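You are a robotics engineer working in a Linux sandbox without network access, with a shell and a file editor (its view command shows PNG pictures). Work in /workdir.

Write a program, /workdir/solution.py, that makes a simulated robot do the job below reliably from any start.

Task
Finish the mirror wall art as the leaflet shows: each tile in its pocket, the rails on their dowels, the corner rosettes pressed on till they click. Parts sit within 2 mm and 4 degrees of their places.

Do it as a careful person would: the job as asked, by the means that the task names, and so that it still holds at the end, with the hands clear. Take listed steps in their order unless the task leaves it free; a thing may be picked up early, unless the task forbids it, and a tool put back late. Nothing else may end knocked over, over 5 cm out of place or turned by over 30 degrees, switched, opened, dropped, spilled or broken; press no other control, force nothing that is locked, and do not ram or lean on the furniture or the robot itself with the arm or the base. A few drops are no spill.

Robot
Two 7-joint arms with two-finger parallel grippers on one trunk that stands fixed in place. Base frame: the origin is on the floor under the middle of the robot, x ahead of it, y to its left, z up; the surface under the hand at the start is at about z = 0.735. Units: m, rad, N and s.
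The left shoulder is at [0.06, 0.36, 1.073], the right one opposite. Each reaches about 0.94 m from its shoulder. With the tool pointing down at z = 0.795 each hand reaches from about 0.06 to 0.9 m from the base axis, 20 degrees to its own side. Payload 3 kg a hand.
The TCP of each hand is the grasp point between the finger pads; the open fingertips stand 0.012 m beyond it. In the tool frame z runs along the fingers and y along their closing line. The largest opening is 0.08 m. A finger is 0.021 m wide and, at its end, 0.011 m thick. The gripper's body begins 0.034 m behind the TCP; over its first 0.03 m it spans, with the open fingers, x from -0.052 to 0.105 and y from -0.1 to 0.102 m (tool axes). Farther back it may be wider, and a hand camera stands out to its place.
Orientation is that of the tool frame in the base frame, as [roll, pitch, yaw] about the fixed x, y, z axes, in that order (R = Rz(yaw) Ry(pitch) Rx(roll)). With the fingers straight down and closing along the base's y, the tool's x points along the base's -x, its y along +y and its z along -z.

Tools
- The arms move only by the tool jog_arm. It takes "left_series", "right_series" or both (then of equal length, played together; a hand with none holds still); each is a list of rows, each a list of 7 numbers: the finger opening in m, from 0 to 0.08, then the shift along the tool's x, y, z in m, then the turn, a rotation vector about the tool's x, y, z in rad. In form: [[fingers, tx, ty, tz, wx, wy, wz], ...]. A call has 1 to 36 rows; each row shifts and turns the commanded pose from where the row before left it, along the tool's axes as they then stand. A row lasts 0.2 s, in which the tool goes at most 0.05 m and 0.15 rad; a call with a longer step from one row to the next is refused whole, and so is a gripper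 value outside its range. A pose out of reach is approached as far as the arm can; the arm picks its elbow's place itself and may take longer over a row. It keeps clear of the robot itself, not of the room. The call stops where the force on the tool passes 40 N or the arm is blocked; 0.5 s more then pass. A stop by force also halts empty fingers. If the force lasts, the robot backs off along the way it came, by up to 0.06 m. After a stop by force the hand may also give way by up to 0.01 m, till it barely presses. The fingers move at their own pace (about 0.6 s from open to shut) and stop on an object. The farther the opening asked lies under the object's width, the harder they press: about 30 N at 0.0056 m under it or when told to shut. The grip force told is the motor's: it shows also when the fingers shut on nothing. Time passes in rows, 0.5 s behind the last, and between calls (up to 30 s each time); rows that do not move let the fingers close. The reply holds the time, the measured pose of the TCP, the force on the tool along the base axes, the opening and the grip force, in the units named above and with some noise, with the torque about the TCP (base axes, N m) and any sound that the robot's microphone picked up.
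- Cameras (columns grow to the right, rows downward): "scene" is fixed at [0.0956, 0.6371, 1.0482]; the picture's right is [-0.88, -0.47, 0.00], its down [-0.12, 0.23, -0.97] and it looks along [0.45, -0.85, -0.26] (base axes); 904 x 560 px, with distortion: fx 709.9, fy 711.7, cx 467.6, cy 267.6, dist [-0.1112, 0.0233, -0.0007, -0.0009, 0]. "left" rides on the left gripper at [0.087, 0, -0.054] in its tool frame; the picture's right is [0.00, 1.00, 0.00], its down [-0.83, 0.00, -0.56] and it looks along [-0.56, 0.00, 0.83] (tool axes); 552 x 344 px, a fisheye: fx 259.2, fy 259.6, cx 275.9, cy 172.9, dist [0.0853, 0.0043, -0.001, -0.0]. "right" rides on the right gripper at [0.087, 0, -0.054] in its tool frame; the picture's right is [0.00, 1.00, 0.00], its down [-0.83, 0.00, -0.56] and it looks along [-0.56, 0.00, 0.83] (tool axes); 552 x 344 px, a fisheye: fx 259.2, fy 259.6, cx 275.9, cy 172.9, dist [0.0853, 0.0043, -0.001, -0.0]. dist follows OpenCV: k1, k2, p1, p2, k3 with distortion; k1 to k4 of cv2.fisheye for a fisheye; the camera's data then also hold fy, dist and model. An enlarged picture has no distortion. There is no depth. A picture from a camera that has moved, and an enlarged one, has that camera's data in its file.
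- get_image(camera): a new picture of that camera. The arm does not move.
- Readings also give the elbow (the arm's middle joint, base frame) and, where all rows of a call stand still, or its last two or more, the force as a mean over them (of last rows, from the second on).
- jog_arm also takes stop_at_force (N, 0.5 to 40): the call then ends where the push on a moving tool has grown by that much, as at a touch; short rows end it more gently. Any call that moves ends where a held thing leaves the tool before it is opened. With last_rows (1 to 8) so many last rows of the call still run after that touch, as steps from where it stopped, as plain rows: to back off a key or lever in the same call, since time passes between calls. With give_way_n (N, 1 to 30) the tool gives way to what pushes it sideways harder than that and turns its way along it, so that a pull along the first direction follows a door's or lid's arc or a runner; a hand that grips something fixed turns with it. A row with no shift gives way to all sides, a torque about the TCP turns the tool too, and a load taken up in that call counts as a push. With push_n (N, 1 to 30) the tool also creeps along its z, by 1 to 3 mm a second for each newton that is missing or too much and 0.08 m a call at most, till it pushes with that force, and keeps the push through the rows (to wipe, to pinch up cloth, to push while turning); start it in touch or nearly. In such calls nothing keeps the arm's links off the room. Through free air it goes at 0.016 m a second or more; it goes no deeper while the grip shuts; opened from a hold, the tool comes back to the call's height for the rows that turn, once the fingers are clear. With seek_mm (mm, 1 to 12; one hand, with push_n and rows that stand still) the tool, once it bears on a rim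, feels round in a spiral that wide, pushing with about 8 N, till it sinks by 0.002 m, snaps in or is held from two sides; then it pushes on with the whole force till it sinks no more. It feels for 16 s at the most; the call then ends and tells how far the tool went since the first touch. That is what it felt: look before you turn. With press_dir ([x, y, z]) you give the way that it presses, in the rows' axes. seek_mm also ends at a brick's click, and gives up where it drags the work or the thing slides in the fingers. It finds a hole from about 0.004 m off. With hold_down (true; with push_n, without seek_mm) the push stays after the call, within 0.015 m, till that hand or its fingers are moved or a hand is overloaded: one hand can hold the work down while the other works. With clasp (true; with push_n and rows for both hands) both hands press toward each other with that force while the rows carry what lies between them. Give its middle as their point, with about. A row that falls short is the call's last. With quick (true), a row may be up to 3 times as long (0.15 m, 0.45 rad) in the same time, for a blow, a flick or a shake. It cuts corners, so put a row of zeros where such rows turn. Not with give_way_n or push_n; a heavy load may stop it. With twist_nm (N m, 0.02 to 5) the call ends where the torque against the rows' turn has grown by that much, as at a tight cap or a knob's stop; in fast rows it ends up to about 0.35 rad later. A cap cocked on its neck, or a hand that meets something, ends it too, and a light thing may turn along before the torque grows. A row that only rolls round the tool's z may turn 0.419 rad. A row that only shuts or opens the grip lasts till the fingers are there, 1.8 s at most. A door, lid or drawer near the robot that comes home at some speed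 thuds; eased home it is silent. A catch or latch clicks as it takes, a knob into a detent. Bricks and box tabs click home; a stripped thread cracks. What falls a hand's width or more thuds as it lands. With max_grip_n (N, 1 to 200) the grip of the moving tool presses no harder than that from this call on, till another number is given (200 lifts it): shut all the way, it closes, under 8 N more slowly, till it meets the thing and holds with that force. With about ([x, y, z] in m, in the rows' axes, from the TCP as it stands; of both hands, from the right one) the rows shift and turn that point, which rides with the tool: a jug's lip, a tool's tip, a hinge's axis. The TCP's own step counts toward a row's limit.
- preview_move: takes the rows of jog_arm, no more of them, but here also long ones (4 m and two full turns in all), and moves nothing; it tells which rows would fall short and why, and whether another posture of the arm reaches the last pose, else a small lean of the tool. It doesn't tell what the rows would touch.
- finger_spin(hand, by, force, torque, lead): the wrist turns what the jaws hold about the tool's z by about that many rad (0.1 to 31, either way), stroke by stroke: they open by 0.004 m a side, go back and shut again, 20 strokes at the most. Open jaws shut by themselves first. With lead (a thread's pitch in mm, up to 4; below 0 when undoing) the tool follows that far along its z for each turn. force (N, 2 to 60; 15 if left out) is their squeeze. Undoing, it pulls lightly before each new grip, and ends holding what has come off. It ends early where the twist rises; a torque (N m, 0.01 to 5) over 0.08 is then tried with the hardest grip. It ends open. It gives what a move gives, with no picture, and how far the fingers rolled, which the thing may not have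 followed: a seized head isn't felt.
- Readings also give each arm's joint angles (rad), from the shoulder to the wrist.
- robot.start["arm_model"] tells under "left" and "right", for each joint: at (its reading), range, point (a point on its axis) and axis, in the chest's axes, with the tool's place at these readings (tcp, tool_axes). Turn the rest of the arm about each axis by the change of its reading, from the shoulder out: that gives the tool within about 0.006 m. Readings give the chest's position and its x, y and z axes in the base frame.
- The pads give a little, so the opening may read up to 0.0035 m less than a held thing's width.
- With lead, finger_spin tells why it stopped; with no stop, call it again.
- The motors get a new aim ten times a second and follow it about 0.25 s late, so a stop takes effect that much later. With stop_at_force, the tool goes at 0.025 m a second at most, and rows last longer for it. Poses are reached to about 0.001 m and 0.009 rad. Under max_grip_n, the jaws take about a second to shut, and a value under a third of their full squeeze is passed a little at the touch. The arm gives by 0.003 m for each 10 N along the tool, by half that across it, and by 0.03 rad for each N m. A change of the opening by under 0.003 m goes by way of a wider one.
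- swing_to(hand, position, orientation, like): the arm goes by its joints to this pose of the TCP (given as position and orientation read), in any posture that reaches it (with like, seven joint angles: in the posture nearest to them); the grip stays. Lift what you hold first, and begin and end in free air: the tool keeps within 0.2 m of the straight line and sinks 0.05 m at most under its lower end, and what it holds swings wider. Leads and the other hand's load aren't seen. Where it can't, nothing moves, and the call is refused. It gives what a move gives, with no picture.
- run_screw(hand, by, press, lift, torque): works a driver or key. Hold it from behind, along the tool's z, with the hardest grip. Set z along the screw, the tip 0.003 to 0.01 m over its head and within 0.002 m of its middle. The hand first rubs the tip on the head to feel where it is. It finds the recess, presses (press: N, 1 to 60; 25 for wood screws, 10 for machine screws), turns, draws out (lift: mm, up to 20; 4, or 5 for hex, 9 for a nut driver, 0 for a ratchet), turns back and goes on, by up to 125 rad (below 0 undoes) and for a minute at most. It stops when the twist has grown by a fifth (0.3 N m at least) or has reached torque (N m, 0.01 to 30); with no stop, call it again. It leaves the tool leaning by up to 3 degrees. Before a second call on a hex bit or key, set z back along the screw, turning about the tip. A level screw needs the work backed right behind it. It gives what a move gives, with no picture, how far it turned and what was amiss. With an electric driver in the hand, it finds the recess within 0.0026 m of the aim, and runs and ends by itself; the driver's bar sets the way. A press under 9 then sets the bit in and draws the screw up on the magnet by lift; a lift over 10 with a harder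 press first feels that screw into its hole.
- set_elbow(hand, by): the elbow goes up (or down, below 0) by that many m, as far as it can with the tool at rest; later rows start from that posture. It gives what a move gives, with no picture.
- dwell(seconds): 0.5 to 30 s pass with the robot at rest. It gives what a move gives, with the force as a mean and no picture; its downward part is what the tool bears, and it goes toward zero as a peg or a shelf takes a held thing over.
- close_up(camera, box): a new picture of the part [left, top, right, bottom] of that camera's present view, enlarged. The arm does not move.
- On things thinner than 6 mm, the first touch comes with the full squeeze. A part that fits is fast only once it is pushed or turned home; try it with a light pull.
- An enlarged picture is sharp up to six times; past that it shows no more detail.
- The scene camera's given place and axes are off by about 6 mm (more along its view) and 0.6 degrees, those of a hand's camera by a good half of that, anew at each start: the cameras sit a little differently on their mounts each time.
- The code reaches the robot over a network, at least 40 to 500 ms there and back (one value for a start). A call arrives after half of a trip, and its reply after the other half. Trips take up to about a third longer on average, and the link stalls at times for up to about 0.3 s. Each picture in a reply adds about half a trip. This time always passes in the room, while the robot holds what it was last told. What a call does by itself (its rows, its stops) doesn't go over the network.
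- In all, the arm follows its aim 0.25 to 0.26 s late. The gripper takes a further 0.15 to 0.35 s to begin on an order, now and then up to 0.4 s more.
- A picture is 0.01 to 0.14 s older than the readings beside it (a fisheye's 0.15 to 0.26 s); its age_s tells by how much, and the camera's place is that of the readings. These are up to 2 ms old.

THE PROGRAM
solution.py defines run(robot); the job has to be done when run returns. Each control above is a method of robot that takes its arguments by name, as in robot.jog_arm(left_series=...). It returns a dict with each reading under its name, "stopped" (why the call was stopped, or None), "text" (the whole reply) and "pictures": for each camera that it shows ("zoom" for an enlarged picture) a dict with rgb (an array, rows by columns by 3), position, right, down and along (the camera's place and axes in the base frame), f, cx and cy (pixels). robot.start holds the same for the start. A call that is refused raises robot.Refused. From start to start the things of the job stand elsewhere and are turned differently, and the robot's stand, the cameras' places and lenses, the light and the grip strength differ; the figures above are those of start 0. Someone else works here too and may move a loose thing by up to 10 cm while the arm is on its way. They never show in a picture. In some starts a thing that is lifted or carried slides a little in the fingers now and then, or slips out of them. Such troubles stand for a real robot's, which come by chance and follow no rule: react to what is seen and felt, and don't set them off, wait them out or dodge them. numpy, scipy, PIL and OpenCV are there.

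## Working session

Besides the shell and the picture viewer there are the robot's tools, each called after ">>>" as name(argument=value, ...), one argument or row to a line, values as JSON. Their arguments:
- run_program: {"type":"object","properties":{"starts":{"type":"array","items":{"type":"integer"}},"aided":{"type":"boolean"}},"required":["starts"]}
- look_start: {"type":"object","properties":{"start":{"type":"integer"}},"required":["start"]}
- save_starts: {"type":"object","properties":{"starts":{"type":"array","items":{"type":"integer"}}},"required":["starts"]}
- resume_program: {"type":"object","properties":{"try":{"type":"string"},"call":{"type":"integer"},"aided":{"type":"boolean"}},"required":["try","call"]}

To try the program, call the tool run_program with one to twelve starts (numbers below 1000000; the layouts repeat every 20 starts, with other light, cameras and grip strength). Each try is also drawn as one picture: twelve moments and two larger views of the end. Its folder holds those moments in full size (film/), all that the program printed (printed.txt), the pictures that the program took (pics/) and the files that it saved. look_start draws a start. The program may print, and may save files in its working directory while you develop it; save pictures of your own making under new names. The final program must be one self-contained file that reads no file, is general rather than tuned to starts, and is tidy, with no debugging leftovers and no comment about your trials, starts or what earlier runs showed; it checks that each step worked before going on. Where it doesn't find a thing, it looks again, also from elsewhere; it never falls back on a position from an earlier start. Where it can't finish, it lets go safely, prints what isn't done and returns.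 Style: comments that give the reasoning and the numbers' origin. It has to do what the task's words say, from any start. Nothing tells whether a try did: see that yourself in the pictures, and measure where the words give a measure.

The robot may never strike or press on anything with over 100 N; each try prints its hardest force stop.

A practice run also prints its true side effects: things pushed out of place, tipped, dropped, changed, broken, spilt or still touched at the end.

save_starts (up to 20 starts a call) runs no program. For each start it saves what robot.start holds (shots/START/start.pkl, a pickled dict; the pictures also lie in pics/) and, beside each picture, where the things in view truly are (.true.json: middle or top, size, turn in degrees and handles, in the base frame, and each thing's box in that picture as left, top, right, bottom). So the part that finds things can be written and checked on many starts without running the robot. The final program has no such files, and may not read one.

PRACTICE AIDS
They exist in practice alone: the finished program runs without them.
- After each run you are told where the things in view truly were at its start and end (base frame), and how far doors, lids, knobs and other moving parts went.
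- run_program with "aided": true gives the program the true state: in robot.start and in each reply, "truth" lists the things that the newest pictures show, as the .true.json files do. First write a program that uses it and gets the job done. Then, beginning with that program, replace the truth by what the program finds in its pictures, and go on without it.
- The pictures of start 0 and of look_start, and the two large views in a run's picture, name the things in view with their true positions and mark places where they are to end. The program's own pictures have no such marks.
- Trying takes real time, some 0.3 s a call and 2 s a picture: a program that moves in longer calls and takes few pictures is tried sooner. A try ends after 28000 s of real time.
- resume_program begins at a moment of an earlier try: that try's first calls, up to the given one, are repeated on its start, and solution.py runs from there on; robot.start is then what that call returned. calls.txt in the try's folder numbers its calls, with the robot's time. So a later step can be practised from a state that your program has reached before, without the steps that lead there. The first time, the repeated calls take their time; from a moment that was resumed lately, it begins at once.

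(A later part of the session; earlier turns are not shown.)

```bash
cd /workdir; cat src/e_arm.py
```

```text
# ---------------------------------------------------------------- the arms

OPEN, TIP = 0.08, 12 * MM                          # widest opening; fingertips beyond the TCP
CRUISE = TABLE + 0.06                              # what is carried clears a rosette on the panel by 13 mm
DOWN = np.diag([-1.0, 1.0, -1.0])                  # fingers down, camera toward the robot
# The hand in the tool's frame, from the robot's description and the pictures of it.
HAND = [block((-0.028, 0.028), ys, (-0.105, -0.034)) for ys in ((-0.104, 0), (0, 0.104))] + [
    block((-0.052, 0), (-0.019, 0.019), (-0.08, -0.037)),                       # box opposite the camera
    Solid([(x, y, z) for y in (-0.016, 0.016)                                   # camera and its bracket
           for x, z in ((0.106, -0.066), (0.091, -0.046), (0.084, -0.081), (0.02, -0.055), (0.02, -0.105))]),
    block((-0.044, 0.044), (-0.09, 0.044), (-0.16, -0.105)),                    # flange
    column(ring(circle(0.07, 8), 0), -0.28, -0.16),                             # wrist
]


class Trouble(Exception):
    """A step did not go as planned, so the table has to be looked at anew."""


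def hand_solids(tool, opening):
    return [solid.at(tool) for solid in HAND + finger_solids(opening)]


def hand_pose(position, yaw, lean=(0, 0, 0)):
    """The tool pointing down, turned by yaw, then leaned by a level rotation vector."""
    return frame(position, turn(lean) @ turn(UP * yaw) @ DOWN)


def toward(bearing, angle):
    """The lean that points the fingers along a bearing."""
    return np.cross(heading(bearing), UP) * angle


def yaw_and_lean(pose):
    axis = np.cross(pose[:3, 2], UP)
    lean = axis / np.sinc(np.arccos(np.clip(-pose[2, 2], -1, 1)) / np.pi)
    return yaw_of(turn(-lean) @ pose[:3, :3] @ DOWN), lean


def camera_pose(target, distance, yaw, pitch):
    """The tool's pose at which its camera looks at a point from a distance; at pitch 0.6, straight down."""
    pose = hand_pose((0, 0, 0), yaw, toward(yaw + np.pi, pitch))
    return shifted(pose, target - carry(pose @ MOUNT, (0, 0, distance)))


def clearance(solids, obstacles, enough):
    """The least gap between two sets of solids, counted up to enough."""
    least, (lows, highs) = enough, np.array([other.box for other in obstacles]).swapaxes(0, 1)
    for solid in solids:
        for near in np.flatnonzero(np.maximum(lows - solid.box[1], solid.box[0] - highs).max(1) < least):
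            least = min(least, solid.gap(obstacles[near]))
    return least


class Linkage:
    """An arm's joints by the robot's description, to foresee where the elbow goes. It takes many postures at once."""

    def __init__(self, model, chest):
        self.points, self.axes, self.angles = np.add(model["point"], chest), np.array(model["axis"]), model["at"]
        self.lows, self.highs = np.transpose(model["range"])
        self.forward = np.sign((self.points[5] - self.points[3]) @ self.axes[4])       # the forearm's axis, toward the hand
        self.tool = frame(np.add(model["tcp"], chest), turn(turn_of(np.transpose(model["tool_axes"]))))

    def place(self, postures):
        """The tool's poses, and each joint's point and axis."""
        moves = np.tile(np.eye(4), (len(postures), 7, 1, 1))
        turns, shifts = moves[..., :3, :3], moves[..., :3, 3]
        turns[:] = turn(((postures - self.angles)[..., None] * self.axes).reshape(-1, 3)).reshape(turns.shape)
        shifts[:] = self.points - np.einsum("njab,jb->nja", turns, self.points)
        for joint in range(1, 7):
            moves[:, joint] = moves[:, joint - 1] @ moves[:, joint]
        points, axes = np.einsum("njab,sjb->snja", turns, [self.points, self.axes])
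        return moves[:, -1] @ self.tool, points + shifts, axes

    @staticmethod
    def errors(tools, goals):
        turns = Rotation.from_matrix(goals[..., :3, :3] @ tools[:, :3, :3].swapaxes(1, 2))
        return np.c_[goals[..., :3, 3] - tools[:, :3, 3], turns.as_rotvec()]

    def step(self, postures, goal):
        """The robot makes the least change of its joints; one that is at its limit leaves the work to the others."""
        tools, points, axes = self.place(postures)
        errors = self.errors(tools, goal)
        gains = np.concatenate([np.cross(axes, tools[:, None, :3, 3] - points), axes], -1)
        change, free = np.zeros(postures.shape), np.ones(postures.shape, bool)
        for _ in range(2):
            used, rest = gains * free[..., None], errors - np.einsum("njk,nj->nk", gains, change * ~free)
            solved = used @ np.linalg.solve(used.swapaxes(1, 2) @ used + 1e-4 * np.eye(6), rest[..., None])
            wanted = postures + change * ~free + solved[..., 0]
            change, free = wanted.clip(self.lows, self.highs) - postures, (self.lows < wanted) & (wanted < self.highs)
        return postures + change

    def play(self, postures, poses, obstacles):
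        """Leads the arm along poses from each of the postures; returns the least room that each has to spare.

        The links count as balls of 0.055 m radius: two at the elbow, and four along the forearm, which
        passes beside the wrist. They are to keep 0.01 m off things. A twisted upper arm and a joint near
        its limit count as little room, and a tool that falls short as none.
        """
        count, passed = len(postures), []
        for pose in poses:
            postures = self.step(self.step(postures, pose), pose)
            passed.append(postures)
        postures = np.concatenate(passed)
        tools, points, axes = self.place(postures)
        balls = np.array([points[:, 3] + side * axes[:, 3] for side in (-0.055, 0.055)] +
                         [points[:, 5] - back * self.forward * axes[:, 4] + side * axes[:, 5]
                          for back, side in ((0, 0), (0, 0.075), (0.1, 0.06), (0.24, 0))])
        gaps = np.min([solid.heights(balls).max(-1).min(0) for solid in obstacles], 0) - 0.065
        limits = np.minimum(postures - self.lows, self.highs - postures).min(1)
        misses = np.linalg.norm(self.errors(tools, np.repeat(poses, count, 0)) * np.repeat([1, 0.2], 3), axis=1)
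        twists = np.maximum(0.015, 0.1 - 0.05 * np.abs(postures[:, 2]))
        return np.min([gaps, twists, 6 * MM + 0.15 * limits - 2 * misses], 0).reshape(-1, count).min(0)


class Arm:
    """One arm: its newest readings, its moves, its camera, and the thing that it holds."""

    def __init__(self, robot, side):
        self.robot, self.side = robot, side
        self.linkage = Linkage(robot.start["arm_model"][side], robot.start["chest position"])
        self.shoulder = self.linkage.points[0]
        self.mirror = 1 if side == "right" else -1           # the left arm's angles are those of a mirror image
        # The last joint turns the tool about its z, which points down; this is its range as a yaw.
        self.yaws = np.sort(-self.mirror * np.array([self.linkage.lows[6], self.linkage.highs[6]]))
        self.mount, self.grip = MOUNT, OPEN
        self.load = self.held = None               # the thing in the hand, and its pose in the tool's frame
        self.span, self.clicked = 0.0, False       # the opening with that thing between the fingers
        self.dropped = set()                       # the sorts of part that have slipped out of this hand
        self.read(robot.start)
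        self.lens = robot.start["pictures"][side]

    def read(self, reply):
        self.pose = frame(reply[self.side + "_position"],
                          Rotation.from_euler("xyz", reply[self.side + "_orientation"]).as_matrix())
        self.opening = reply[self.side + "_grip_width"]
        self.joints = np.array(reply[self.side + "_joint angles"])
        self.clicked |= "snap" in str(reply.get("heard"))

    @property
    def position(self):
        return self.pose[:3, 3]

    def bearing(self, point):
        return np.arctan2(*(point - self.shoulder)[1::-1])

    def wrist_yaw(self, pose):
        """The tool's yaw as the last joint has it, counted through that joint's range."""
        x, y, _ = (self.shoulder - pose[:3, 3]) @ pose[:3, :3]
        return wrap(np.arctan2(y, x) - self.yaws.mean()) + self.yaws.mean()

    def stretch(self, pose):
        """The distance from the shoulder to the point where the wrist's joints meet.

        By the arm's model that point is 0.207 m behind the TCP and 0.088 m to its side, toward the
        shoulder. The arm spans 0.213 m when folded and 0.719 m when stretched.
        """
        back = self.shoulder - carry(pose, (0, 0, -0.207))
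        along = back @ pose[:3, 2]
        return np.hypot(along, np.sqrt(back @ back - along ** 2) - 0.088)

    def strain(self, pose):
        """0 for a pose that is easily reached, 1 and more for one that is out of reach.

        The arm swings its elbow as it likes. That uses up to 0.5 rad of the last joint's range, and lets
        the hand come 0.04 m nearer than the folded arm spans. Near poses are hardest on the way down to them.
        """
        spare = np.abs(self.yaws - self.wrist_yaw(pose)).min()
        folded = self.stretch(shifted(pose, UP * max(0.0, CRUISE + 0.025 - pose[2, 3])))
        return max(0.0, (0.25 - folded) / 0.08, 1 - (0.707 - self.stretch(pose)) / 0.03, 1 - (spare - 0.1) / 0.6)

    def between(self, start, goal, step, swing):
        """Poses on the straight way to a goal, turning the way that the last joint allows."""
        (yaw, lean), (goal_yaw, goal_lean) = yaw_and_lean(start), yaw_and_lean(goal)
        by = wrap(goal_yaw - yaw)
        if abs(by) > 0.2:
            by += 2 * np.pi * np.round((self.wrist_yaw(goal) - self.wrist_yaw(start) - by) / (2 * np.pi))
        way = goal[:3, 3] - start[:3, 3]
        count = int(max(np.linalg.norm(way) / step, (abs(by) + np.linalg.norm(goal_lean - lean)) / swing)) + 1
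        return [hand_pose(start[:3, 3] + way * share, yaw + by * share, lean + (goal_lean - lean) * share)
                for share in np.arange(1, count + 1) / count]

    def along(self, way, step=0.03, swing=0.2):
        """Poses along a way, from its first one on."""
        return way[:1] + [pose for a, b in zip(way, way[1:]) for pose in self.between(a, b, step, swing)]

    def rows(self, goals, step=0.045, swing=0.14):
        """The rows that lead from the present pose through the goals."""
        poses = self.along([self.pose, *goals], step, swing)
        steps = [inverse(a) @ b for a, b in zip(poses, poses[1:])]
        return [[float(value) for value in (self.grip, *by[:3, 3], *turn_of(by))] for by in steps]

    def stage(self, like):
        """A pose in free air before the shoulder, with the wrist turned about as in another pose."""
        bearing = 0.25 * self.mirror
        yaw = np.clip(self.wrist_yaw(like), *(self.yaws + (0.9, -0.9)))
        return hand_pose(self.shoulder + 0.43 * heading(bearing) - 0.06 * UP, bearing + yaw)

    def postures(self, stage):
        """Ways to hold the tool at a stage, the one with the elbow on top first, then with it ever farther aside."""
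        twists = np.outer(sorted(np.linspace(-0.2, 0.2, 21), key=abs), (-1, 0, 1, 0, 0, 0, 0))
        postures = np.array([0.25, -0.3, 0, 2.5, 0, 0.9, -self.mirror * self.wrist_yaw(stage)])
        for _ in range(10):
            postures = self.linkage.step(postures + twists, stage)
        return self.linkage.step(self.linkage.step(postures, stage), stage)

    def can_follow(self, goals):
        """Asks the robot, which also knows where the arm would meet itself, and moves nothing for it."""
        finest = next(rows for scale in itertools.count(1) if len(rows := self.rows(goals, 0.045 * scale, 0.14 * scale)) <= 36)
        try:
            reply = self.robot.preview_move(**{self.side + "_series": finest})
        except self.robot.Refused:
            return False
        return not reply.get(self.side + " hand would fall short")

    def heed(self, reply, may_stop=False):
        """Takes in a move's reply; returns whether it was stopped. A stop that was not asked for is trouble."""
        self.read(reply)
        if self.load and self.opening < self.span - 4.5 * MM:      # the pads give 3.5 mm at most
            sort, self.load = self.load.sort, None
            self.dropped.add(sort)
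            raise Trouble(f"the {sort.name} has slipped out of the hand")
        if reply["stopped"] and not may_stop:
            raise Trouble(f"the {self.side} arm {reply['stopped']}")
        return bool(reply["stopped"])

    def jog(self, rows, **options):
        """Plays rows, 36 to a call; returns whether a touch has stopped them."""
        return any(self.heed(self.robot.jog_arm(**{self.side + "_series": rows[first:first + 36]}, **options),
                             "stop_at_force" in options) for first in range(0, len(rows), 36))

    def move(self, *goals, step=0.045, rest=2):
        """Goes through the goals. The arm runs 0.25 s late: a row of rest keeps it from cutting a corner."""
        self.jog(self.rows([goal for goal in goals for _ in range(2)] + [goals[-1]] * (rest - 1), step))

    def lower(self, depth, force, step=1 * MM):
        """Goes straight down, slowly; returns whether a touch ended it."""
        return self.jog(self.rows([shifted(self.pose, -UP * depth)], step), stop_at_force=force)

    def settle(self, goal):
        """The arm takes its aim in steps of 1 mm and 0.009 rad, so half a diagonal of that is the best to ask for."""
        for _ in range(4):
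            error = inverse(self.pose) @ goal
            if np.linalg.norm(error[:2, 3]) < 0.7 * MM and abs(error[2, 3]) < 0.8 * MM and abs(turn_of(error)[2]) < 0.006:
                return
            self.move(goal, rest=1)
        if np.linalg.norm(goal[:3, 3] - self.position) > 4 * MM:
            raise Trouble(f"the {self.side} arm falls short")

    def raise_elbow(self):
        self.heed(self.robot.set_elbow(hand=self.side, by=0.2))

    def swing(self, stage, posture):
        angles = Rotation.from_matrix(stage[:3, :3]).as_euler("xyz")
        try:
            self.heed(self.robot.swing_to(hand=self.side, position=stage[:3, 3].tolist(), orientation=angles.tolist(),
                                          like=posture.tolist()))
        except self.robot.Refused as refusal:
            raise Trouble(f"the {self.side} arm can't change its posture ({refusal})") from None

    def fingers(self, opening):
        self.grip = float(np.clip(opening, 0, OPEN))
        self.jog(self.rows([self.pose] * 3))

    def look(self, points=None):
        """An enlarged picture that holds these points, or the widest that is of use."""
        lens, box = self.lens, (126, 0, 426, 290)
        if points is not None:
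            seen = carry(inverse(self.pose @ self.mount), points)
            out = np.hypot(seen[:, 0], seen[:, 1]) + 1e-9
            angle = np.arctan2(out, seen[:, 2])
            radius = angle * np.polyval([*lens["dist"][3::-1], 1], angle ** 2)
            pixels = (lens["cx"], lens["cy"]) + lens["f"] * seen[:, :2] * (radius / out)[:, None]
            size = np.array(lens["rgb"].shape[1::-1]) - 1
            box = (*(pixels.min(0) - 2).clip(0, size - 20), *(pixels.max(0) + 2).clip(20, size))
        picture = self.robot.close_up(camera=self.side, box=[int(edge) for edge in box])["pictures"]["zoom"]
        # A picture's own axes are steadier than a reading's, but its place may sit 2 mm off from the readings.
        axes = turn(turn_of(np.column_stack([picture[key] for key in ("right", "down", "along")])))
        return View(picture, frame(self.position, axes @ MOUNT[:3, :3].T), self.mount, self.opening)
```

```bash
cd /workdir; cat src/f_plan.py
```

```text
# ---------------------------------------------------------------- planning

HOVER = 0.03                                       # the last look before a grasp is from this far above it
# Fingertips above a part's foot: as low as the panel's face and the rails allow when the part is seated.
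TIPS = {"tile": 6.8 * MM, "rail": 13.6 * MM, "rosette": 24 * MM}
# The grips (yaw, place along it, lean) from which a fallen part is stood up. A rail is taken off its middle, to leave
# room for the other hand. A rosette has to be turned by 1.36 rad, and the hand can lean from -0.55 to 0.8 rad.
TURNING = {"rail": [(0, -60, 0), (np.pi, 60, 0)], "rosette": [(0, 5, 0.8), (np.pi, 5, -0.55)]}
SLIDING = 0.55                                     # friction of the parts on the table, felt while dragging one


def tips_down(yaw, bearing, lean):
    """A leaning tool whose shut fingers have the middle of their lowest edge at the origin."""
    tool = hand_pose((0, 0, 0), yaw, toward(bearing, lean))
    tips = carry(tool, np.vstack([pad.corners for pad in finger_solids(0)[:2]]))
    return shifted(tool, -tips[tips[:, 2] < tips[:, 2].min() + 0.1 * MM].mean(0))


@functools.lru_cache
def grips(shape, ferrying=False, aloft=False):
    """The tool's poses in a part's frame, each with a cost. The fingers close across the parallel sides.

    For reach the hand may lean, best with the camera's side raised. A part that is only moved on the
    table may be taken lower down and at more of a slant.
    """
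    yaws = np.arange(0, 2 * np.pi, np.pi if shape.period else np.pi / 8)
    alongs = {"tile": (5,), "rail": (12, 24, 45, 65) if ferrying else (12, 24), "rosette": ()}[shape.kind]
    leans = np.arange(-4, 7) / 8 if ferrying else (0, 0.25) if shape.kind == "tile" else (0, 0.25, 0.5)
    choices, found = itertools.product(yaws, [0, *alongs, *-np.array(alongs)], leans), []
    tips = 3 * MM if ferrying and not aloft and shape.kind != "rosette" else TIPS[shape.kind]
    if shape.upright is not shape:
        choices, tips = choices if ferrying else TURNING[shape.kind], 7 * MM
    for yaw, along, lean in choices:
        tool = hand_pose((along * MM, 0, 0), yaw, toward(yaw + np.pi, lean))
        tool = shifted(tool, UP * (tips - carry(tool, finger_solids(0)[0].corners)[:, 2].min()))
        if clearance([solid.at(tool) for solid in HAND], [shape.hull], 3 * MM) >= 3 * MM:
            found.append((3 * abs(along) * MM / shape.radius + (3 if shape.kind == "tile" else 1) * abs(lean), tool))
    return found


class Bench:
    """What is known of the table, and the ways to move in it. Nothing in here moves the robot."""

    def __init__(self, arms):
        self.arms = arms
        self.pillars = [column(arm.shoulder + ring(circle(0.08, 8), 0), 0, arm.shoulder[2] + 0.07) for arm in arms]
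        self.room = self.panel = None
        self.things, self.filled = [], []
        self.setbacks = 0                          # since a part last went in

    def empty(self):
        return [seat for seat in SEATS if seat not in self.filled]

    def fixtures(self):
        return [self.room.wall] + self.room.leaflets + self.pillars

    def loose(self, but=None):
        return [thing.solid for thing in self.things if thing is not but]

    def built(self):
        """The panel and the parts on it."""
        return ([solid.at(self.panel) for solid in PANEL.solids] +
                [seat.shape.hull.at(self.panel @ seat.pose) for seat in self.filled])

    def obstacles(self, but=None):
        return self.fixtures() + self.loose(but) + self.built() + [self.room.slab]

    def margin(self, solids, obstacles):
        """The room to spare, up to 4 mm. The arm is good to 1.5 mm; wall and leaflets are known to 3 mm."""
        return min(clearance(solids, self.fixtures(), 8.5 * MM) - 3 * MM, clearance(solids, obstacles, 5.5 * MM)) - 1.5 * MM

    def route(self, arm, start, goal, thing=None, held=None):
        """Up, across and down, or None if there is no room. The hand turns on the way, or else at a place
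        where it can: at either end, in the open, or drawn back from between the leaflets."""
        body, obstacles = HAND + finger_solids(OPEN) + ([thing.shape.hull.at(held)] if thing else []), self.obstacles(thing)

        def room(poses):
            return min(clearance([solid.at(pose) for solid in body], obstacles, 0.012) for pose in poses)

        ends = first, last = [shifted(pose, UP * max(0.0, CRUISE - min(solid.at(pose).box[0][2] for solid in body)))
                              for pose in (start, goal)]
        height, strain = max(first[2, 3], last[2, 3]), max(0.1, *map(arm.strain, ends))
        places = [last[:3, 3], first[:3, 3], (first + last)[:3, 3] / 2, (0.42, -0.2, height + 0.03)]
        places += [end[:3, 3] - 0.2 * heading(bearing) for end in ends if end[0, 3] > 0.5 for bearing in (0, 0.35, -0.35)]
        best, chosen, most = -np.inf, None, room(ends)
        for stops in [[]] + [[frame((*place[:2], max(height, place[2])), end[:3, :3]) for end in ends] for place in places]:
            poses = arm.along([first, *stops, last])
            spare = room(poses)
            score = spare - 0.016 * np.clip(max(map(arm.strain, poses)) - strain, 0, 0.5)
            if spare > min(4 * MM, most - 1 * MM) and score > best + 1 * MM:
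                best, chosen = score, [first, *stops, last, goal]
            if best >= most:
                break
        return chosen

    def retreat(self, arm, pose):
        """The way from a pose back to the stage, where the arm can change its posture."""
        return self.route(arm, pose, arm.stage(pose))

    def leeway(self, arm, way, postures=None):
        """The room that the arm's links have to spare on a way: from its present posture, or from each of others."""
        if postures is None:
            return self.leeway(arm, [arm.pose, *way], arm.joints[None])[0]
        return arm.linkage.play(postures, arm.along(way), self.obstacles(arm.load))

    def vantages(self, arm, target, radius, yaw=None):
        """Poses from which the camera has a thing of this size in sight, the nearest and steepest first."""
        yaw, obstacles = arm.bearing(target) if yaw is None else yaw, self.obstacles()
        for farther, (by, pitch) in itertools.product((0, 0.06, 0.14), (
                (0, 0.3), (0.6, 0.1), (-0.6, 0.1), (0, 0.0), (1.3, 0.1), (-1.3, 0.1), (0, 0.65), (0, -0.25),
                (2.2, 0.0), (0, 1.0), (1.0, 1.0))):
            pose = camera_pose(target, 0.15 + radius + farther, yaw + by, pitch)
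            if arm.strain(pose) < 0.1 and clearance(hand_solids(pose, OPEN), obstacles, 0.015) >= 0.015:
                yield pose

    def picks(self, arm, thing, pose, ferrying=False):
        """The ways to take a thing that stands at a pose, as (cost, grip, opening), the best first."""
        found, obstacles = [], self.obstacles(thing)
        for cost, grip in grips(thing.shape, ferrying, thing.aloft):
            strain = arm.strain(pose @ grip)
            for spare in (12 * MM, 6 * MM, 4 * MM) if strain < 1 else ():
                opening = thing.shape.width + spare
                margin = self.margin(hand_solids(pose @ grip, opening), obstacles)
                if margin > 0:
                    found.append((cost + strain - (margin + spare / 3) / (4 * MM), grip, opening))
                    break
        return sorted(found, key=lambda item: item[0])

    def onto_seats(self, arm, thing, pose):
        """The ways from a pose straight to an empty seat, as (cost, grip, opening, goal, seat), the best first."""
        shape, ways, obstacles = thing.shape, [], self.loose(thing) + [self.room.slab]
        seats = [seat for seat in self.empty() if seat.shape is shape]
        for (cost, grip, opening), seat, yaw in itertools.product(
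                self.picks(arm, thing, pose), seats, np.arange(0, 6.28, shape.period or np.pi / 4)):
            goal = self.panel @ seat.pose @ flat(0, 0, yaw, 0)
            strain, turning = arm.strain(goal @ grip), abs(arm.wrist_yaw(goal @ grip) - arm.wrist_yaw(pose @ grip))
            if strain < 1:
                ways.append((cost + strain + 0.1 * turning, grip, opening, goal, seat))
        found = []
        for cost, grip, opening, goal, seat in sorted(ways, key=lambda item: item[0]):
            margin = self.margin(hand_solids(goal @ grip, shape.width + 5 * MM), obstacles)
            if margin > 0:
                found.append((cost - margin / (4 * MM), grip, opening, goal, seat))
            if len(found) >= 12:
                break
        return sorted(found, key=lambda item: item[0])

    def on_table(self, thing, pose):
        """Whether the thing would stand well within the table's edges and off everything else."""
        hull = thing.shape.hull.at(pose)
        return (self.room.has(self.room.inland, carry(pose, 0.7 * thing.shape.corners)).all() and
                clearance([hull], self.fixtures() + self.loose(thing) + self.built(), 0.012) >= 0.012)

    def handy(self, thing, pose):
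        """Whether from there one of the arms takes the thing to a seat, or stands it up, with ease."""
        def strains(arm):
            if thing.fallen:
                return (arm.strain(pose @ grip) for _, grip, _ in self.picks(arm, thing, pose))
            return (max(arm.strain(pose @ grip), arm.strain(goal @ grip))
                    for _, grip, _, goal, _ in self.onto_seats(arm, thing, pose))

        return self.on_table(thing, pose) and any(strain < 0.3 for arm in self.arms for strain in strains(arm))

    def onto_table(self, arm, thing, picks, shape):
        """The ways to stand a thing on the table as one of its shapes, the nearest first; they have no seat.

        Unless the thing is turned over on the way, the place has to be a handy one.
        """
        obstacles, turned = self.obstacles(thing), shape.fall @ inverse(thing.shape.fall)
        spots = [thing.pose[:2, 3], *itertools.product(np.arange(0.26, 0.68, 0.04), np.arange(-0.5, 0.25, 0.04))]
        yaws = yaw_of(thing.pose) + np.array([0, 1, -1, 2, -2, 3, -3, 4]) * np.pi / 4
        for spot, yaw in itertools.product(sorted(spots, key=lambda spot: apart(spot, thing.spot)), yaws) if picks else ():
            goal = flat(*spot, yaw) @ turned
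            if not self.on_table(thing, goal):
                continue
            ways = [(cost, grip, opening, goal, None) for cost, grip, opening in picks if arm.strain(goal @ grip) < 0.3
                    and self.margin(hand_solids(goal @ grip, opening), obstacles) > 0]
            if ways and (shape is not thing.shape or self.handy(thing, goal)):
                yield ways[0]

    def passes(self, giver, taker, thing):
        """The ways to turn a fallen rail by a quarter about its length, as (the giver's way, the taker's way).

        One hand can't, for its lower finger would end under the rail. So two meet in the air before the
        chest, the rail level between them, each leaning by half the turn and with its camera outward.
        """
        shape = thing.sort if abs(thing.shape.fall[2, 2]) < 0.5 else thing.sort.fallen[0]
        turned = thing.shape.fall @ inverse(shape.fall)
        for cost, grip, opening in self.picks(giver, thing, thing.pose):
            other = turned @ flat(0, 0, np.pi, 0) @ grip
            onward = next(self.onto_table(taker, thing, [(cost, other, 0.035)], shape), None)
            for x in np.roll((0.5, 0.46, 0.53), self.setbacks) if onward else ():
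                meeting = flat(x, 0.02, -np.sign(grip[0, 3]) * giver.mirror * np.pi / 2, 0.9)
                meeting = meeting @ frame(axes=turn(-turn_of(turned) / 2))
                if self.route(taker, meeting @ other, onward[3] @ other, thing, inverse(other)):
                    yield (cost, grip, opening, meeting, None), onward

    def touches(self, arm, thing, way, lean):
        """The ways to set the fingertips' lowest edge to a thing for a pull, as (tool, opening).

        For a pull square to a long side, open fingers hook behind that side. Otherwise shut fingers press
        on the top, behind its middle, since the table's friction tips the thing forward.
        Leaning by over 0.8 rad the fingers slide on a rail's top, so they then bear on the bevel behind it.
        """
        shape, opening = thing.shape, 0.0
        top, share = carry(thing.pose, UP * shape.height), np.sin(way - yaw_of(thing.pose))
        back = yaw_of(thing.pose) - np.sign(share) * np.pi / 2
        tools = [tips_down(yaw, back, lean) for yaw in (back, back + np.pi)]
        if shape.period and abs(share) > 0.99:
            spots = [top + heading(back) * (shape.width / 2 + by) - UP * 7 * MM for by in (3 * MM, 0.5 * MM) if lean < 1]
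            opening = 0.03 if shape.kind == "rail" else 8 * MM
        elif shape.kind == "rail":
            behind = SLIDING * shape.height * abs(share) - 4.5 * MM        # the force's line stays well within the foot
            edge = top + heading(back) * behind if lean < 0.8 else top + heading(back) * 7.5 * MM - UP * 1.5 * MM
            spots = [edge + thing.pose[:3, 0] * along for along in (0, 0.04, -0.04, 0.065, -0.065)]
        else:
            spots = [top - heading(way) * (4 * MM if shape.kind == "tile" else 7 * MM)]
            tools = [tips_down(yaw, yaw + quarter * np.pi / 2, lean)
                     for quarter in (2, 0, 1, 3) for yaw in arm.bearing(top) + np.arange(24) * np.pi / 12]
        tools = [shifted(tool, spot) for spot in spots for tool in tools]
        return [(tool, opening) for tool in tools if self.can_pull(arm, thing, tool, opening)]

    def can_pull(self, arm, thing, tool, opening):
        """A pull is a last resort, so the hand may pass 2.5 mm from the wall and 5 mm from loose things,
        and the fingers 1 mm nearer still."""
        solids = [solid.at(tool) for solid in HAND + finger_solids(opening, -1 * MM)]
        return (arm.strain(tool) < 1 and self.margin(solids, self.obstacles(thing)) > -2 * MM and
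                clearance(solids, self.loose(thing) + self.built(), 5 * MM) >= 5 * MM)

    def drags(self, arm, thing):
        """Ways to pull a thing toward the open, as (tool, opening, shift).

        First come those to a handy place, then those to where it can be grasped, then any that gains ground
        or gets it off something that it lies against.
        Pressing fingers may slide, so a hook counts threefold, and each new try begins with another lean.
        """
        shape, pose, obstacles = thing.shape, thing.pose, self.fixtures() + self.loose(thing) + self.built()
        inward = (0.45, -0.15, TABLE) - pose[:3, 3]
        pulls = itertools.product(np.arange(16) * 22.5 - 180, (0.1, 0.075, 0.05, 0.03))
        leans = 0.2, 0.45, 0.1, 0.3, 0.6, 0.7
        if shape.kind == "rail":
            inward, leans = pose[:3, 1] * (pose[:3, 1] @ inward), (0.3, 0.5, 0.7, 0.85, 0.95, 1.05)
            # Pressing fingers slide off the narrow top when they have gone about 20 mm across.
            pulls = [(side * angle, length) for side in (1, -1) for angle, length in (
                (90, 0.1), (90, 0.075), (90, 0.05), (90, 0.03), (35, 0.04), (145, 0.04), (15, 0.075), (165, 0.075))]
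        pulls = [(yaw_of(pose) + np.radians(angle), length, 3 if abs(angle) == 90 else 1) for angle, length in pulls]
        pulls.sort(key=lambda pull: -pull[2] * pull[1] * heading(pull[0]) @ inward)
        touches = functools.cache(functools.partial(self.touches, arm, thing))

        def steps(way, length):
            return np.outer(np.arange(length, 0.005, -0.01), heading(way))

        def gap(*shifts):
            return clearance([shape.hull.at(shifted(pose, shift)) for shift in shifts], obstacles, 0.02)

        @functools.cache
        def rank(way, length):
            end = shifted(pose, length * heading(way))
            if gap(*steps(way, length)) < min(4 * MM, gap(0) + 1 * MM):
                return None
            if self.handy(thing, end):
                return 0
            gains = heading(way) @ inward > 0 or gap(length * heading(way)) > gap(0) + 0.01
            if not gains or end[0, 3] < self.room.front + 0.025:
                return None
            return 1 if any(self.picks(hand, thing, end, True) for hand in self.arms) else 2

        for best, (way, length, _), lean in itertools.product(range(3), pulls, np.roll(leans, -self.setbacks)):
            for tool, opening in touches(way, lean) if rank(way, length) == best else ():
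                if all(self.can_pull(arm, thing, shifted(tool, step), opening) for step in steps(way, length)):
                    yield tool, opening, length * heading(way)
                    break
```

```bash
cd /workdir; sed -n 1,280p src/g_job.py
```

```text
# ---------------------------------------------------------------- the job

AMPLE = 0.025                                      # room for the links that covers the errors of the arm's model
ROOMY = 0.016                                      # more room than a twisted or a folded arm counts as having
PANEL_FOUND = 0.58                                 # the panel matches by 0.65 to 0.95, a wrong pose by 0.55 at most


def around(pose, half_x, half_y, z=0.0):
    """The corners of a patch to take a picture of."""
    return carry(pose, ring(rectangle(half_x, half_y), z))


class Job(Bench):
    """Each part is set by the hand that does it more easily; the other is parked meanwhile."""

    def __init__(self, robot):
        super().__init__([Arm(robot, "right"), Arm(robot, "left")])
        self.working, self.surveys = self.arms[1], 0
        self.worked_at = []                        # only near these places can a part have fallen over
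        self.open_seat = None                      # a seat that has been worked on but not yet been checked

    # ---- getting about

    def in_turn(self):
        return sorted(self.arms, key=lambda arm: arm is not self.working)

    def turn_to(self, arm):
        if arm is not self.working:
            self.park(self.working)
            self.working = arm

    def park(self, arm):
        """On its own side, and higher than the other arm's wrist comes."""
        place = (0.42, -0.4 * arm.mirror, 1.3)
        self.travel(arm, hand_pose(place, 0))
        if np.linalg.norm(arm.position - place) > 0.1:
            raise Trouble(f"the {arm.side} arm does not get out of the way")

    def prepare(self, arm, goal, onward=(), need=0.0):
        """Gets the empty arm into a posture that leads to a goal and onward with the leeway needed, if there is one.

        The arm lets its elbow drift as it moves, and the wall may be only 0.23 m beside the shoulder.
        """
        way, stage, posture = self.route(arm, arm.pose, goal), arm.stage(goal), None
        leeway = self.leeway(arm, [*way, *onward]) if way else -1.0
        way = leeway < (AMPLE if onward else need) and self.route(arm, stage, goal)
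        if way:
            postures = arm.postures(stage)
            leeways = self.leeway(arm, [stage, *way, *onward], postures).clip(None, 2 * AMPLE)
            if leeways.max() > (leeway + 3 * MM if leeway > need else need):
                leeway, posture = leeways.max(), postures[leeways.argmax()]
        if leeway > need:
            self.turn_to(arm)
        if posture is not None:
            self.follow(arm, arm.stage(arm.pose))
            arm.swing(stage, posture)
        return leeway > need

    def follow(self, arm, goal, rest=2):
        """Goes the route to a goal. If a link would come too near to something, the elbow is raised when the hand is up."""
        way = self.route(arm, arm.pose, goal, arm.load, arm.held)
        if not way:
            raise Trouble(f"the {arm.side} hand finds no way")
        if self.leeway(arm, way) < -5 * MM:
            arm.move(way[0])
            arm.raise_elbow()
        arm.move(*way, rest=rest)

    def travel(self, arm, goal, rest=2):
        self.turn_to(arm)
        if self.room is None:                      # nothing is known yet, but the hands start high above it all
            return arm.move(goal, rest=rest)
        if not arm.load and not self.prepare(arm, goal):
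            raise Trouble(f"the {arm.side} arm finds no way")
        self.worked_at += [goal[:3, 3]] * int(goal[2, 3] < CRUISE + 0.01)
        self.follow(arm, goal, rest)

    def can_do(self, arm, goal, onward, need):
        """Makes the arm ready to go to a goal and onward, if it can do that and also get away again."""
        back = onward is not None and self.retreat(arm, [goal, *onward][-1])
        return bool(back and self.prepare(arm, goal, onward + back, need) and
                    arm.can_follow(self.route(arm, arm.pose, goal) + onward + back[:1]))

    def look_at(self, pose, radius, skip, yaw=None):
        """A picture of the patch round a pose, if a hand gets there; with skip, from another place than before."""
        for need, arm in itertools.product((ROOMY, 0.0), self.in_turn()):
            poses = list(itertools.islice(self.vantages(arm, pose[:3, 3], radius, yaw), skip + 4))
            for vantage in poses[skip:] + poses[:skip]:
                if self.can_do(arm, vantage, [], need):
                    arm.grip = OPEN
                    self.travel(arm, vantage, rest=3)
                    return arm.look(carry(pose, ring(circle(radius, 8), 0.01)))
        return None

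    def look_at_panel(self, pose, radius, skip, yaw):
        view = self.look_at(pose, radius, skip, yaw)
        if view is None:
            raise Trouble("there is no place to look at the panel from")
        return view

    # ---- finding things

    def survey(self):
        """Looks over the whole table from six places, a little others each time, and finds all that is on it."""
        arm, views = self.arms[0], []
        arm.grip, off = OPEN, 0.015 * (heading(0.8 + 2.4 * self.surveys) - heading(0.8))      # never farther out
        self.surveys += 1
        for x, pitch, ys in ((0.52, 0.1, (-0.41, -0.16, 0.14)), (0.38, 0.38, (0.14, -0.16, -0.41))):
            for y in ys:
                pose = hand_pose((0, 0, 0), 0, toward(np.pi, pitch))
                self.travel(arm, shifted(pose, off + (x, y, 1.16) - carry(pose, MOUNT[:3, 3])), rest=3)
                views.append(arm.look())
        self.room = Room(views)
        known, self.panel = self.panel, self.room.panel_guess()
        self.room.find_leaflets(self.panel)
        self.find_panel([self.panel, self.panel @ flat(0, 0, np.pi, 0)] + ([] if known is None else [known]))
        if arm.mount is MOUNT:
            self.calibrate(arm)
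            for view in views:
                view.mount = arm.mount
            self.room = Room(views)
        self.room.find_leaflets(self.panel)
        if self.arms[1].mount is MOUNT:
            self.calibrate(self.arms[1])
        if self.open_seat:
            self.check()
        self.things = find_things(views, self.room, panel_with(self.filled), self.panel, self.wanted())

    def dropped(self):
        return [shape for shape in self.wanted() if any(shape in arm.dropped for arm in self.arms)]

    def wanted(self):
        return list(dict.fromkeys(seat.shape for seat in self.empty()))

    def find_panel(self, guesses):
        """Its outline is the same when turned by a half; only the pockets tell which way round it lies."""
        for skip in range(3):
            view = self.look_at_panel(self.panel, 0.17, skip, 0.0)
            spread = sliding(0.01, 0.05, 0.01, 0.02) if view.mount is MOUNT else sliding(0.01, 0.05)
            pose, match = max((fit_pose(view, panel_with(self.filled), guess, spread, sliding(0.015, 0.04, 1.6 * spread[2]))
                               for guess in guesses), key=lambda fit: fit[1])
            if match > PANEL_FOUND:
                self.panel = flat(*pose[:2, 3], yaw_of(pose))
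                return
        raise Trouble("the panel is not found")

    def calibrate(self, arm):
        """Finds how the camera really sits on a hand, from four views of the panel at several yaws and pitches.

        The first arm's views also fix the panel's pose; the second then needs less variety.
        """
        target, sightings, known = self.panel[:3, 3] + UP * 0.02, [], arm is not self.arms[0]
        for by, pitch, distance in ((1.2, 0.1, 0.26), (-0.3, 0.1, 0.22), (0, 0.55, 0.3), (-1.5, 0.45, 0.26),
                                    (-0.7, 0.0, 0.3), (0.6, 0.0, 0.3), (0, 0.25, 0.26), (0, -0.15, 0.28)):
            vantage = camera_pose(target, distance, arm.bearing(target) + by * arm.mirror, pitch)
            if len(sightings) < 4 and arm.strain(vantage) < 0.5 and self.can_do(arm, vantage, [], 0.0):
                self.travel(arm, vantage, rest=4)
                view = arm.look(around(self.panel, 0.135, 0.1, 0.02))
                pose, match = fit_pose(view, PANEL, self.panel, sliding(0.01, 0.05, 0.01, 0.02), sliding(0.015, 0.03, 0.016))
                sightings += [(view, pose)] * (match > PANEL_FOUND)
        mount, panel, error = calibrate(sightings, self.panel, known)
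        if len(sightings) < 3 - known or error > 1.0:              # good views agree within 0.45 pixels
            raise Trouble(f"the {arm.side} camera's views of the panel do not agree")
        arm.mount, self.panel = mount, panel

    def track_panel(self, view, covers=()):
        """The panel is light and slides under a part that is led in, so each picture of it corrects its pose.

        Shadows beside the tiles can mimic a shift of 3 mm, so a large one has to fit clearly better.
        """
        model, covers = panel_with(self.filled), view.fingers() + list(covers)
        pose, match = fit_pose(view, model, self.panel, sliding(0.5 * MM, 0.003), (), covers)
        slid, better = fit_pose(view, model, self.panel, sliding(2 * MM, 0.01), sliding(4 * MM, 0.015), covers)
        if better > match + 0.08:
            pose, match = slid, better
        if match < PANEL_FOUND - 0.12:             # from so near, few of its edges are in sight, and those in shadow
            raise Trouble("the panel has moved")
        self.panel = pose

    def inspect(self, thing):
        """Settles by a close look what a thing is and where it stands."""
        shapes = [shape for shape in self.wanted() if (shape.kind == "rail") == thing.is_rail]
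        shapes = [thing.sort] if thing.doubt > 0.01 else shapes    # a wide search also meets other parts
        near = any(apart(place, thing.spot) < 0.15 for place in self.worked_at)
        shapes += [fallen for shape in shapes if near or shape in self.dropped() for fallen in shape.fallen]
        spot = thing.pose[:3, 3] if thing.match > GOOD else np.array([*thing.spot[:2], TABLE])
        view = self.look_at(frame(spot), (0.14 if thing.is_rail else 0.06) + thing.doubt / 2, thing.looks)
        if view is None:
            guesses = []
        elif thing.is_rail:                        # a rail beside it would fit just as well
            beside = [other.solid for other in self.things if other.match > GOOD + 0.1 and other.solid.gap(thing.solid) > 2 * MM]
            view.heeded[covered_by(view, beside, 3)] = 0
            guesses = identify(view, shapes, spot, 0.028 + thing.doubt, yaw_of(thing.pose), 0.12 + 6 * thing.doubt)
        else:
            guesses = identify(view, shapes, spot, 0.014 + thing.doubt)
        thing.looks += 1
        if guesses and guesses[0][0] > GOOD:
            thing.guesses, (thing.match, thing.shape, pose) = guesses, guesses[0]
            thing.stands_at(pose)
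            thing.settled = len(guesses) < 2 or thing.match > guesses[1][0] + 0.05 or thing.looks > 2
        elif thing.looks > 1 and thing.match > GOOD + 0.1:
            raise Trouble(f"the {thing.shape.name} has been moved")
        elif thing.looks > 1:
            thing.guesses, thing.shape, thing.settled = [], None, True

    def candidates(self, seats):
        """The things that belong in these seats, one by one. Rails lie in a row toward the wall and go from its open end."""
        needed, left = [seat.shape for seat in seats], list(self.things)
        rails = needed[0].kind == "rail"

        def promise(thing):
            if thing.settled or thing.is_rail != rails:
                return thing.match * (thing.sort in needed)
            # Glare may have hidden a thing's shape, but nothing that lies among our parts is left out.
            guesses = [match - 2 * (thing.match - match) for match, shape, _ in thing.guesses if shape.upright in needed]
            return max([match for match in guesses if match > GOOD - 0.1] + [0.01 / apart(thing.spot, self.panel[:3, 3])])

        while needed and any(map(promise, left)):
            thing = max(filter(promise, left), key=lambda thing: min(promise(thing), GOOD) + 0.01 * (thing.spot[1] if rails else promise(thing)))
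            if thing.settled:
                left.remove(thing)
                needed.remove(thing.sort)
                yield thing
            else:
                self.inspect(thing)

    # ---- handling

    def rehearse(self, thing, ways, need):
        """The first of the best few ways that its arm can really follow; that arm is made ready for it."""
        for arm, (_, grip, opening, goal, seat) in itertools.islice(ways, 16):
            pick = thing.pose @ grip
            if self.can_do(arm, pick, self.route(arm, pick, goal @ grip, thing, inverse(grip)), need):
                return arm, grip, opening, goal, seat
        return None

    def take(self, arm, thing, grip, opening):
        shape, arm.grip = thing.shape, opening
        self.travel(arm, shifted(thing.pose @ grip, UP * HOVER), rest=3)
        view = arm.look(around(thing.pose, min(shape.radius, 0.07) + 0.015, 0.045, 0.01))
        # From here a rail's ends are out of sight, so the close look's value along it stands.
        free = np.array([shape.kind != "rail", 1, thing.aloft, 0, 0, bool(shape.period) / shape.radius])
        pose, match = fit_pose(view, shape, thing.pose, 2 * MM * free + sliding(0, 0, 0, 0.03 * thing.aloft), 4 * MM * free)
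        if match < GOOD:
            raise Trouble(f"the {shape.name} has been moved")
        thing.stands_at(pose)
        arm.move(shifted(pose @ grip, UP * (HOVER - 8 * MM)))
        arm.settle(shifted(pose @ grip, UP * (HOVER - 8 * MM)))
        self.grasp(arm, thing, pose, grip)

    def grasp(self, arm, thing, pose, grip):
        """From right before it, takes hold of a thing that is at a pose."""
        name, width = thing.shape.name, np.ptp(thing.shape.corners @ grip[:3, 1])
        if arm.jog(arm.rows([pose @ grip], 3 * MM), stop_at_force=6):
            raise Trouble(f"something is in the way of the fingers at the {name}")
        arm.settle(pose @ grip)
        arm.fingers(0)
        if abs(arm.opening - width + 1.5 * MM) > 2.5 * MM:         # the pads give about 1.5 mm
            raise Trouble(f"the fingers have missed the {name}")
        # The fingers centre the part between them and square it; along them it stays where it stood.
        arm.load, arm.held, arm.span = thing, inverse(grip), arm.opening
        arm.held[[0, 2], 3] = (inverse(arm.pose) @ pose)[[0, 2], 3]

    def look_in_hand(self, arm, touched=False):
        """A picture past the held part; corrects the part's pose if it has slid between the pads.

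        One picture tells a slide along the fingers poorly from a slide across them, so the height
        is freed only if the part has clearly moved, and stays as it is if a touch has given it.
        """
        shape, view = arm.load.shape, arm.look()
        square = flat(0, 0, 0 if shape.period else yaw_and_lean(inverse(arm.held))[0], 0)      # x along the pads
        pose, along = view.tool @ arm.held @ square, shape.kind != "rail"                      # its ends are hardly in sight
        fit, match = fit_pose(view, shape, pose, [2 * MM * along, 0.2 * MM, 0, 0, 0, 0.003], [3 * MM * along, 0, 0, 0, 0, 0])
        if touched or apart(fit[:3, 3], pose[:3, 3]) > 0.8 * MM or match < 0.7:
            free = np.array([along, 0, not touched, 0, 15, 0])
            slid, better = fit_pose(view, shape, pose, 3 * MM * free + [0, 0.2 * MM, 0.5 * MM, 0, 0, 0.003], 8 * MM * free)
            fit = slid if better > match + 0.03 else fit
        arm.held = inverse(view.tool) @ fit @ inverse(square)
```

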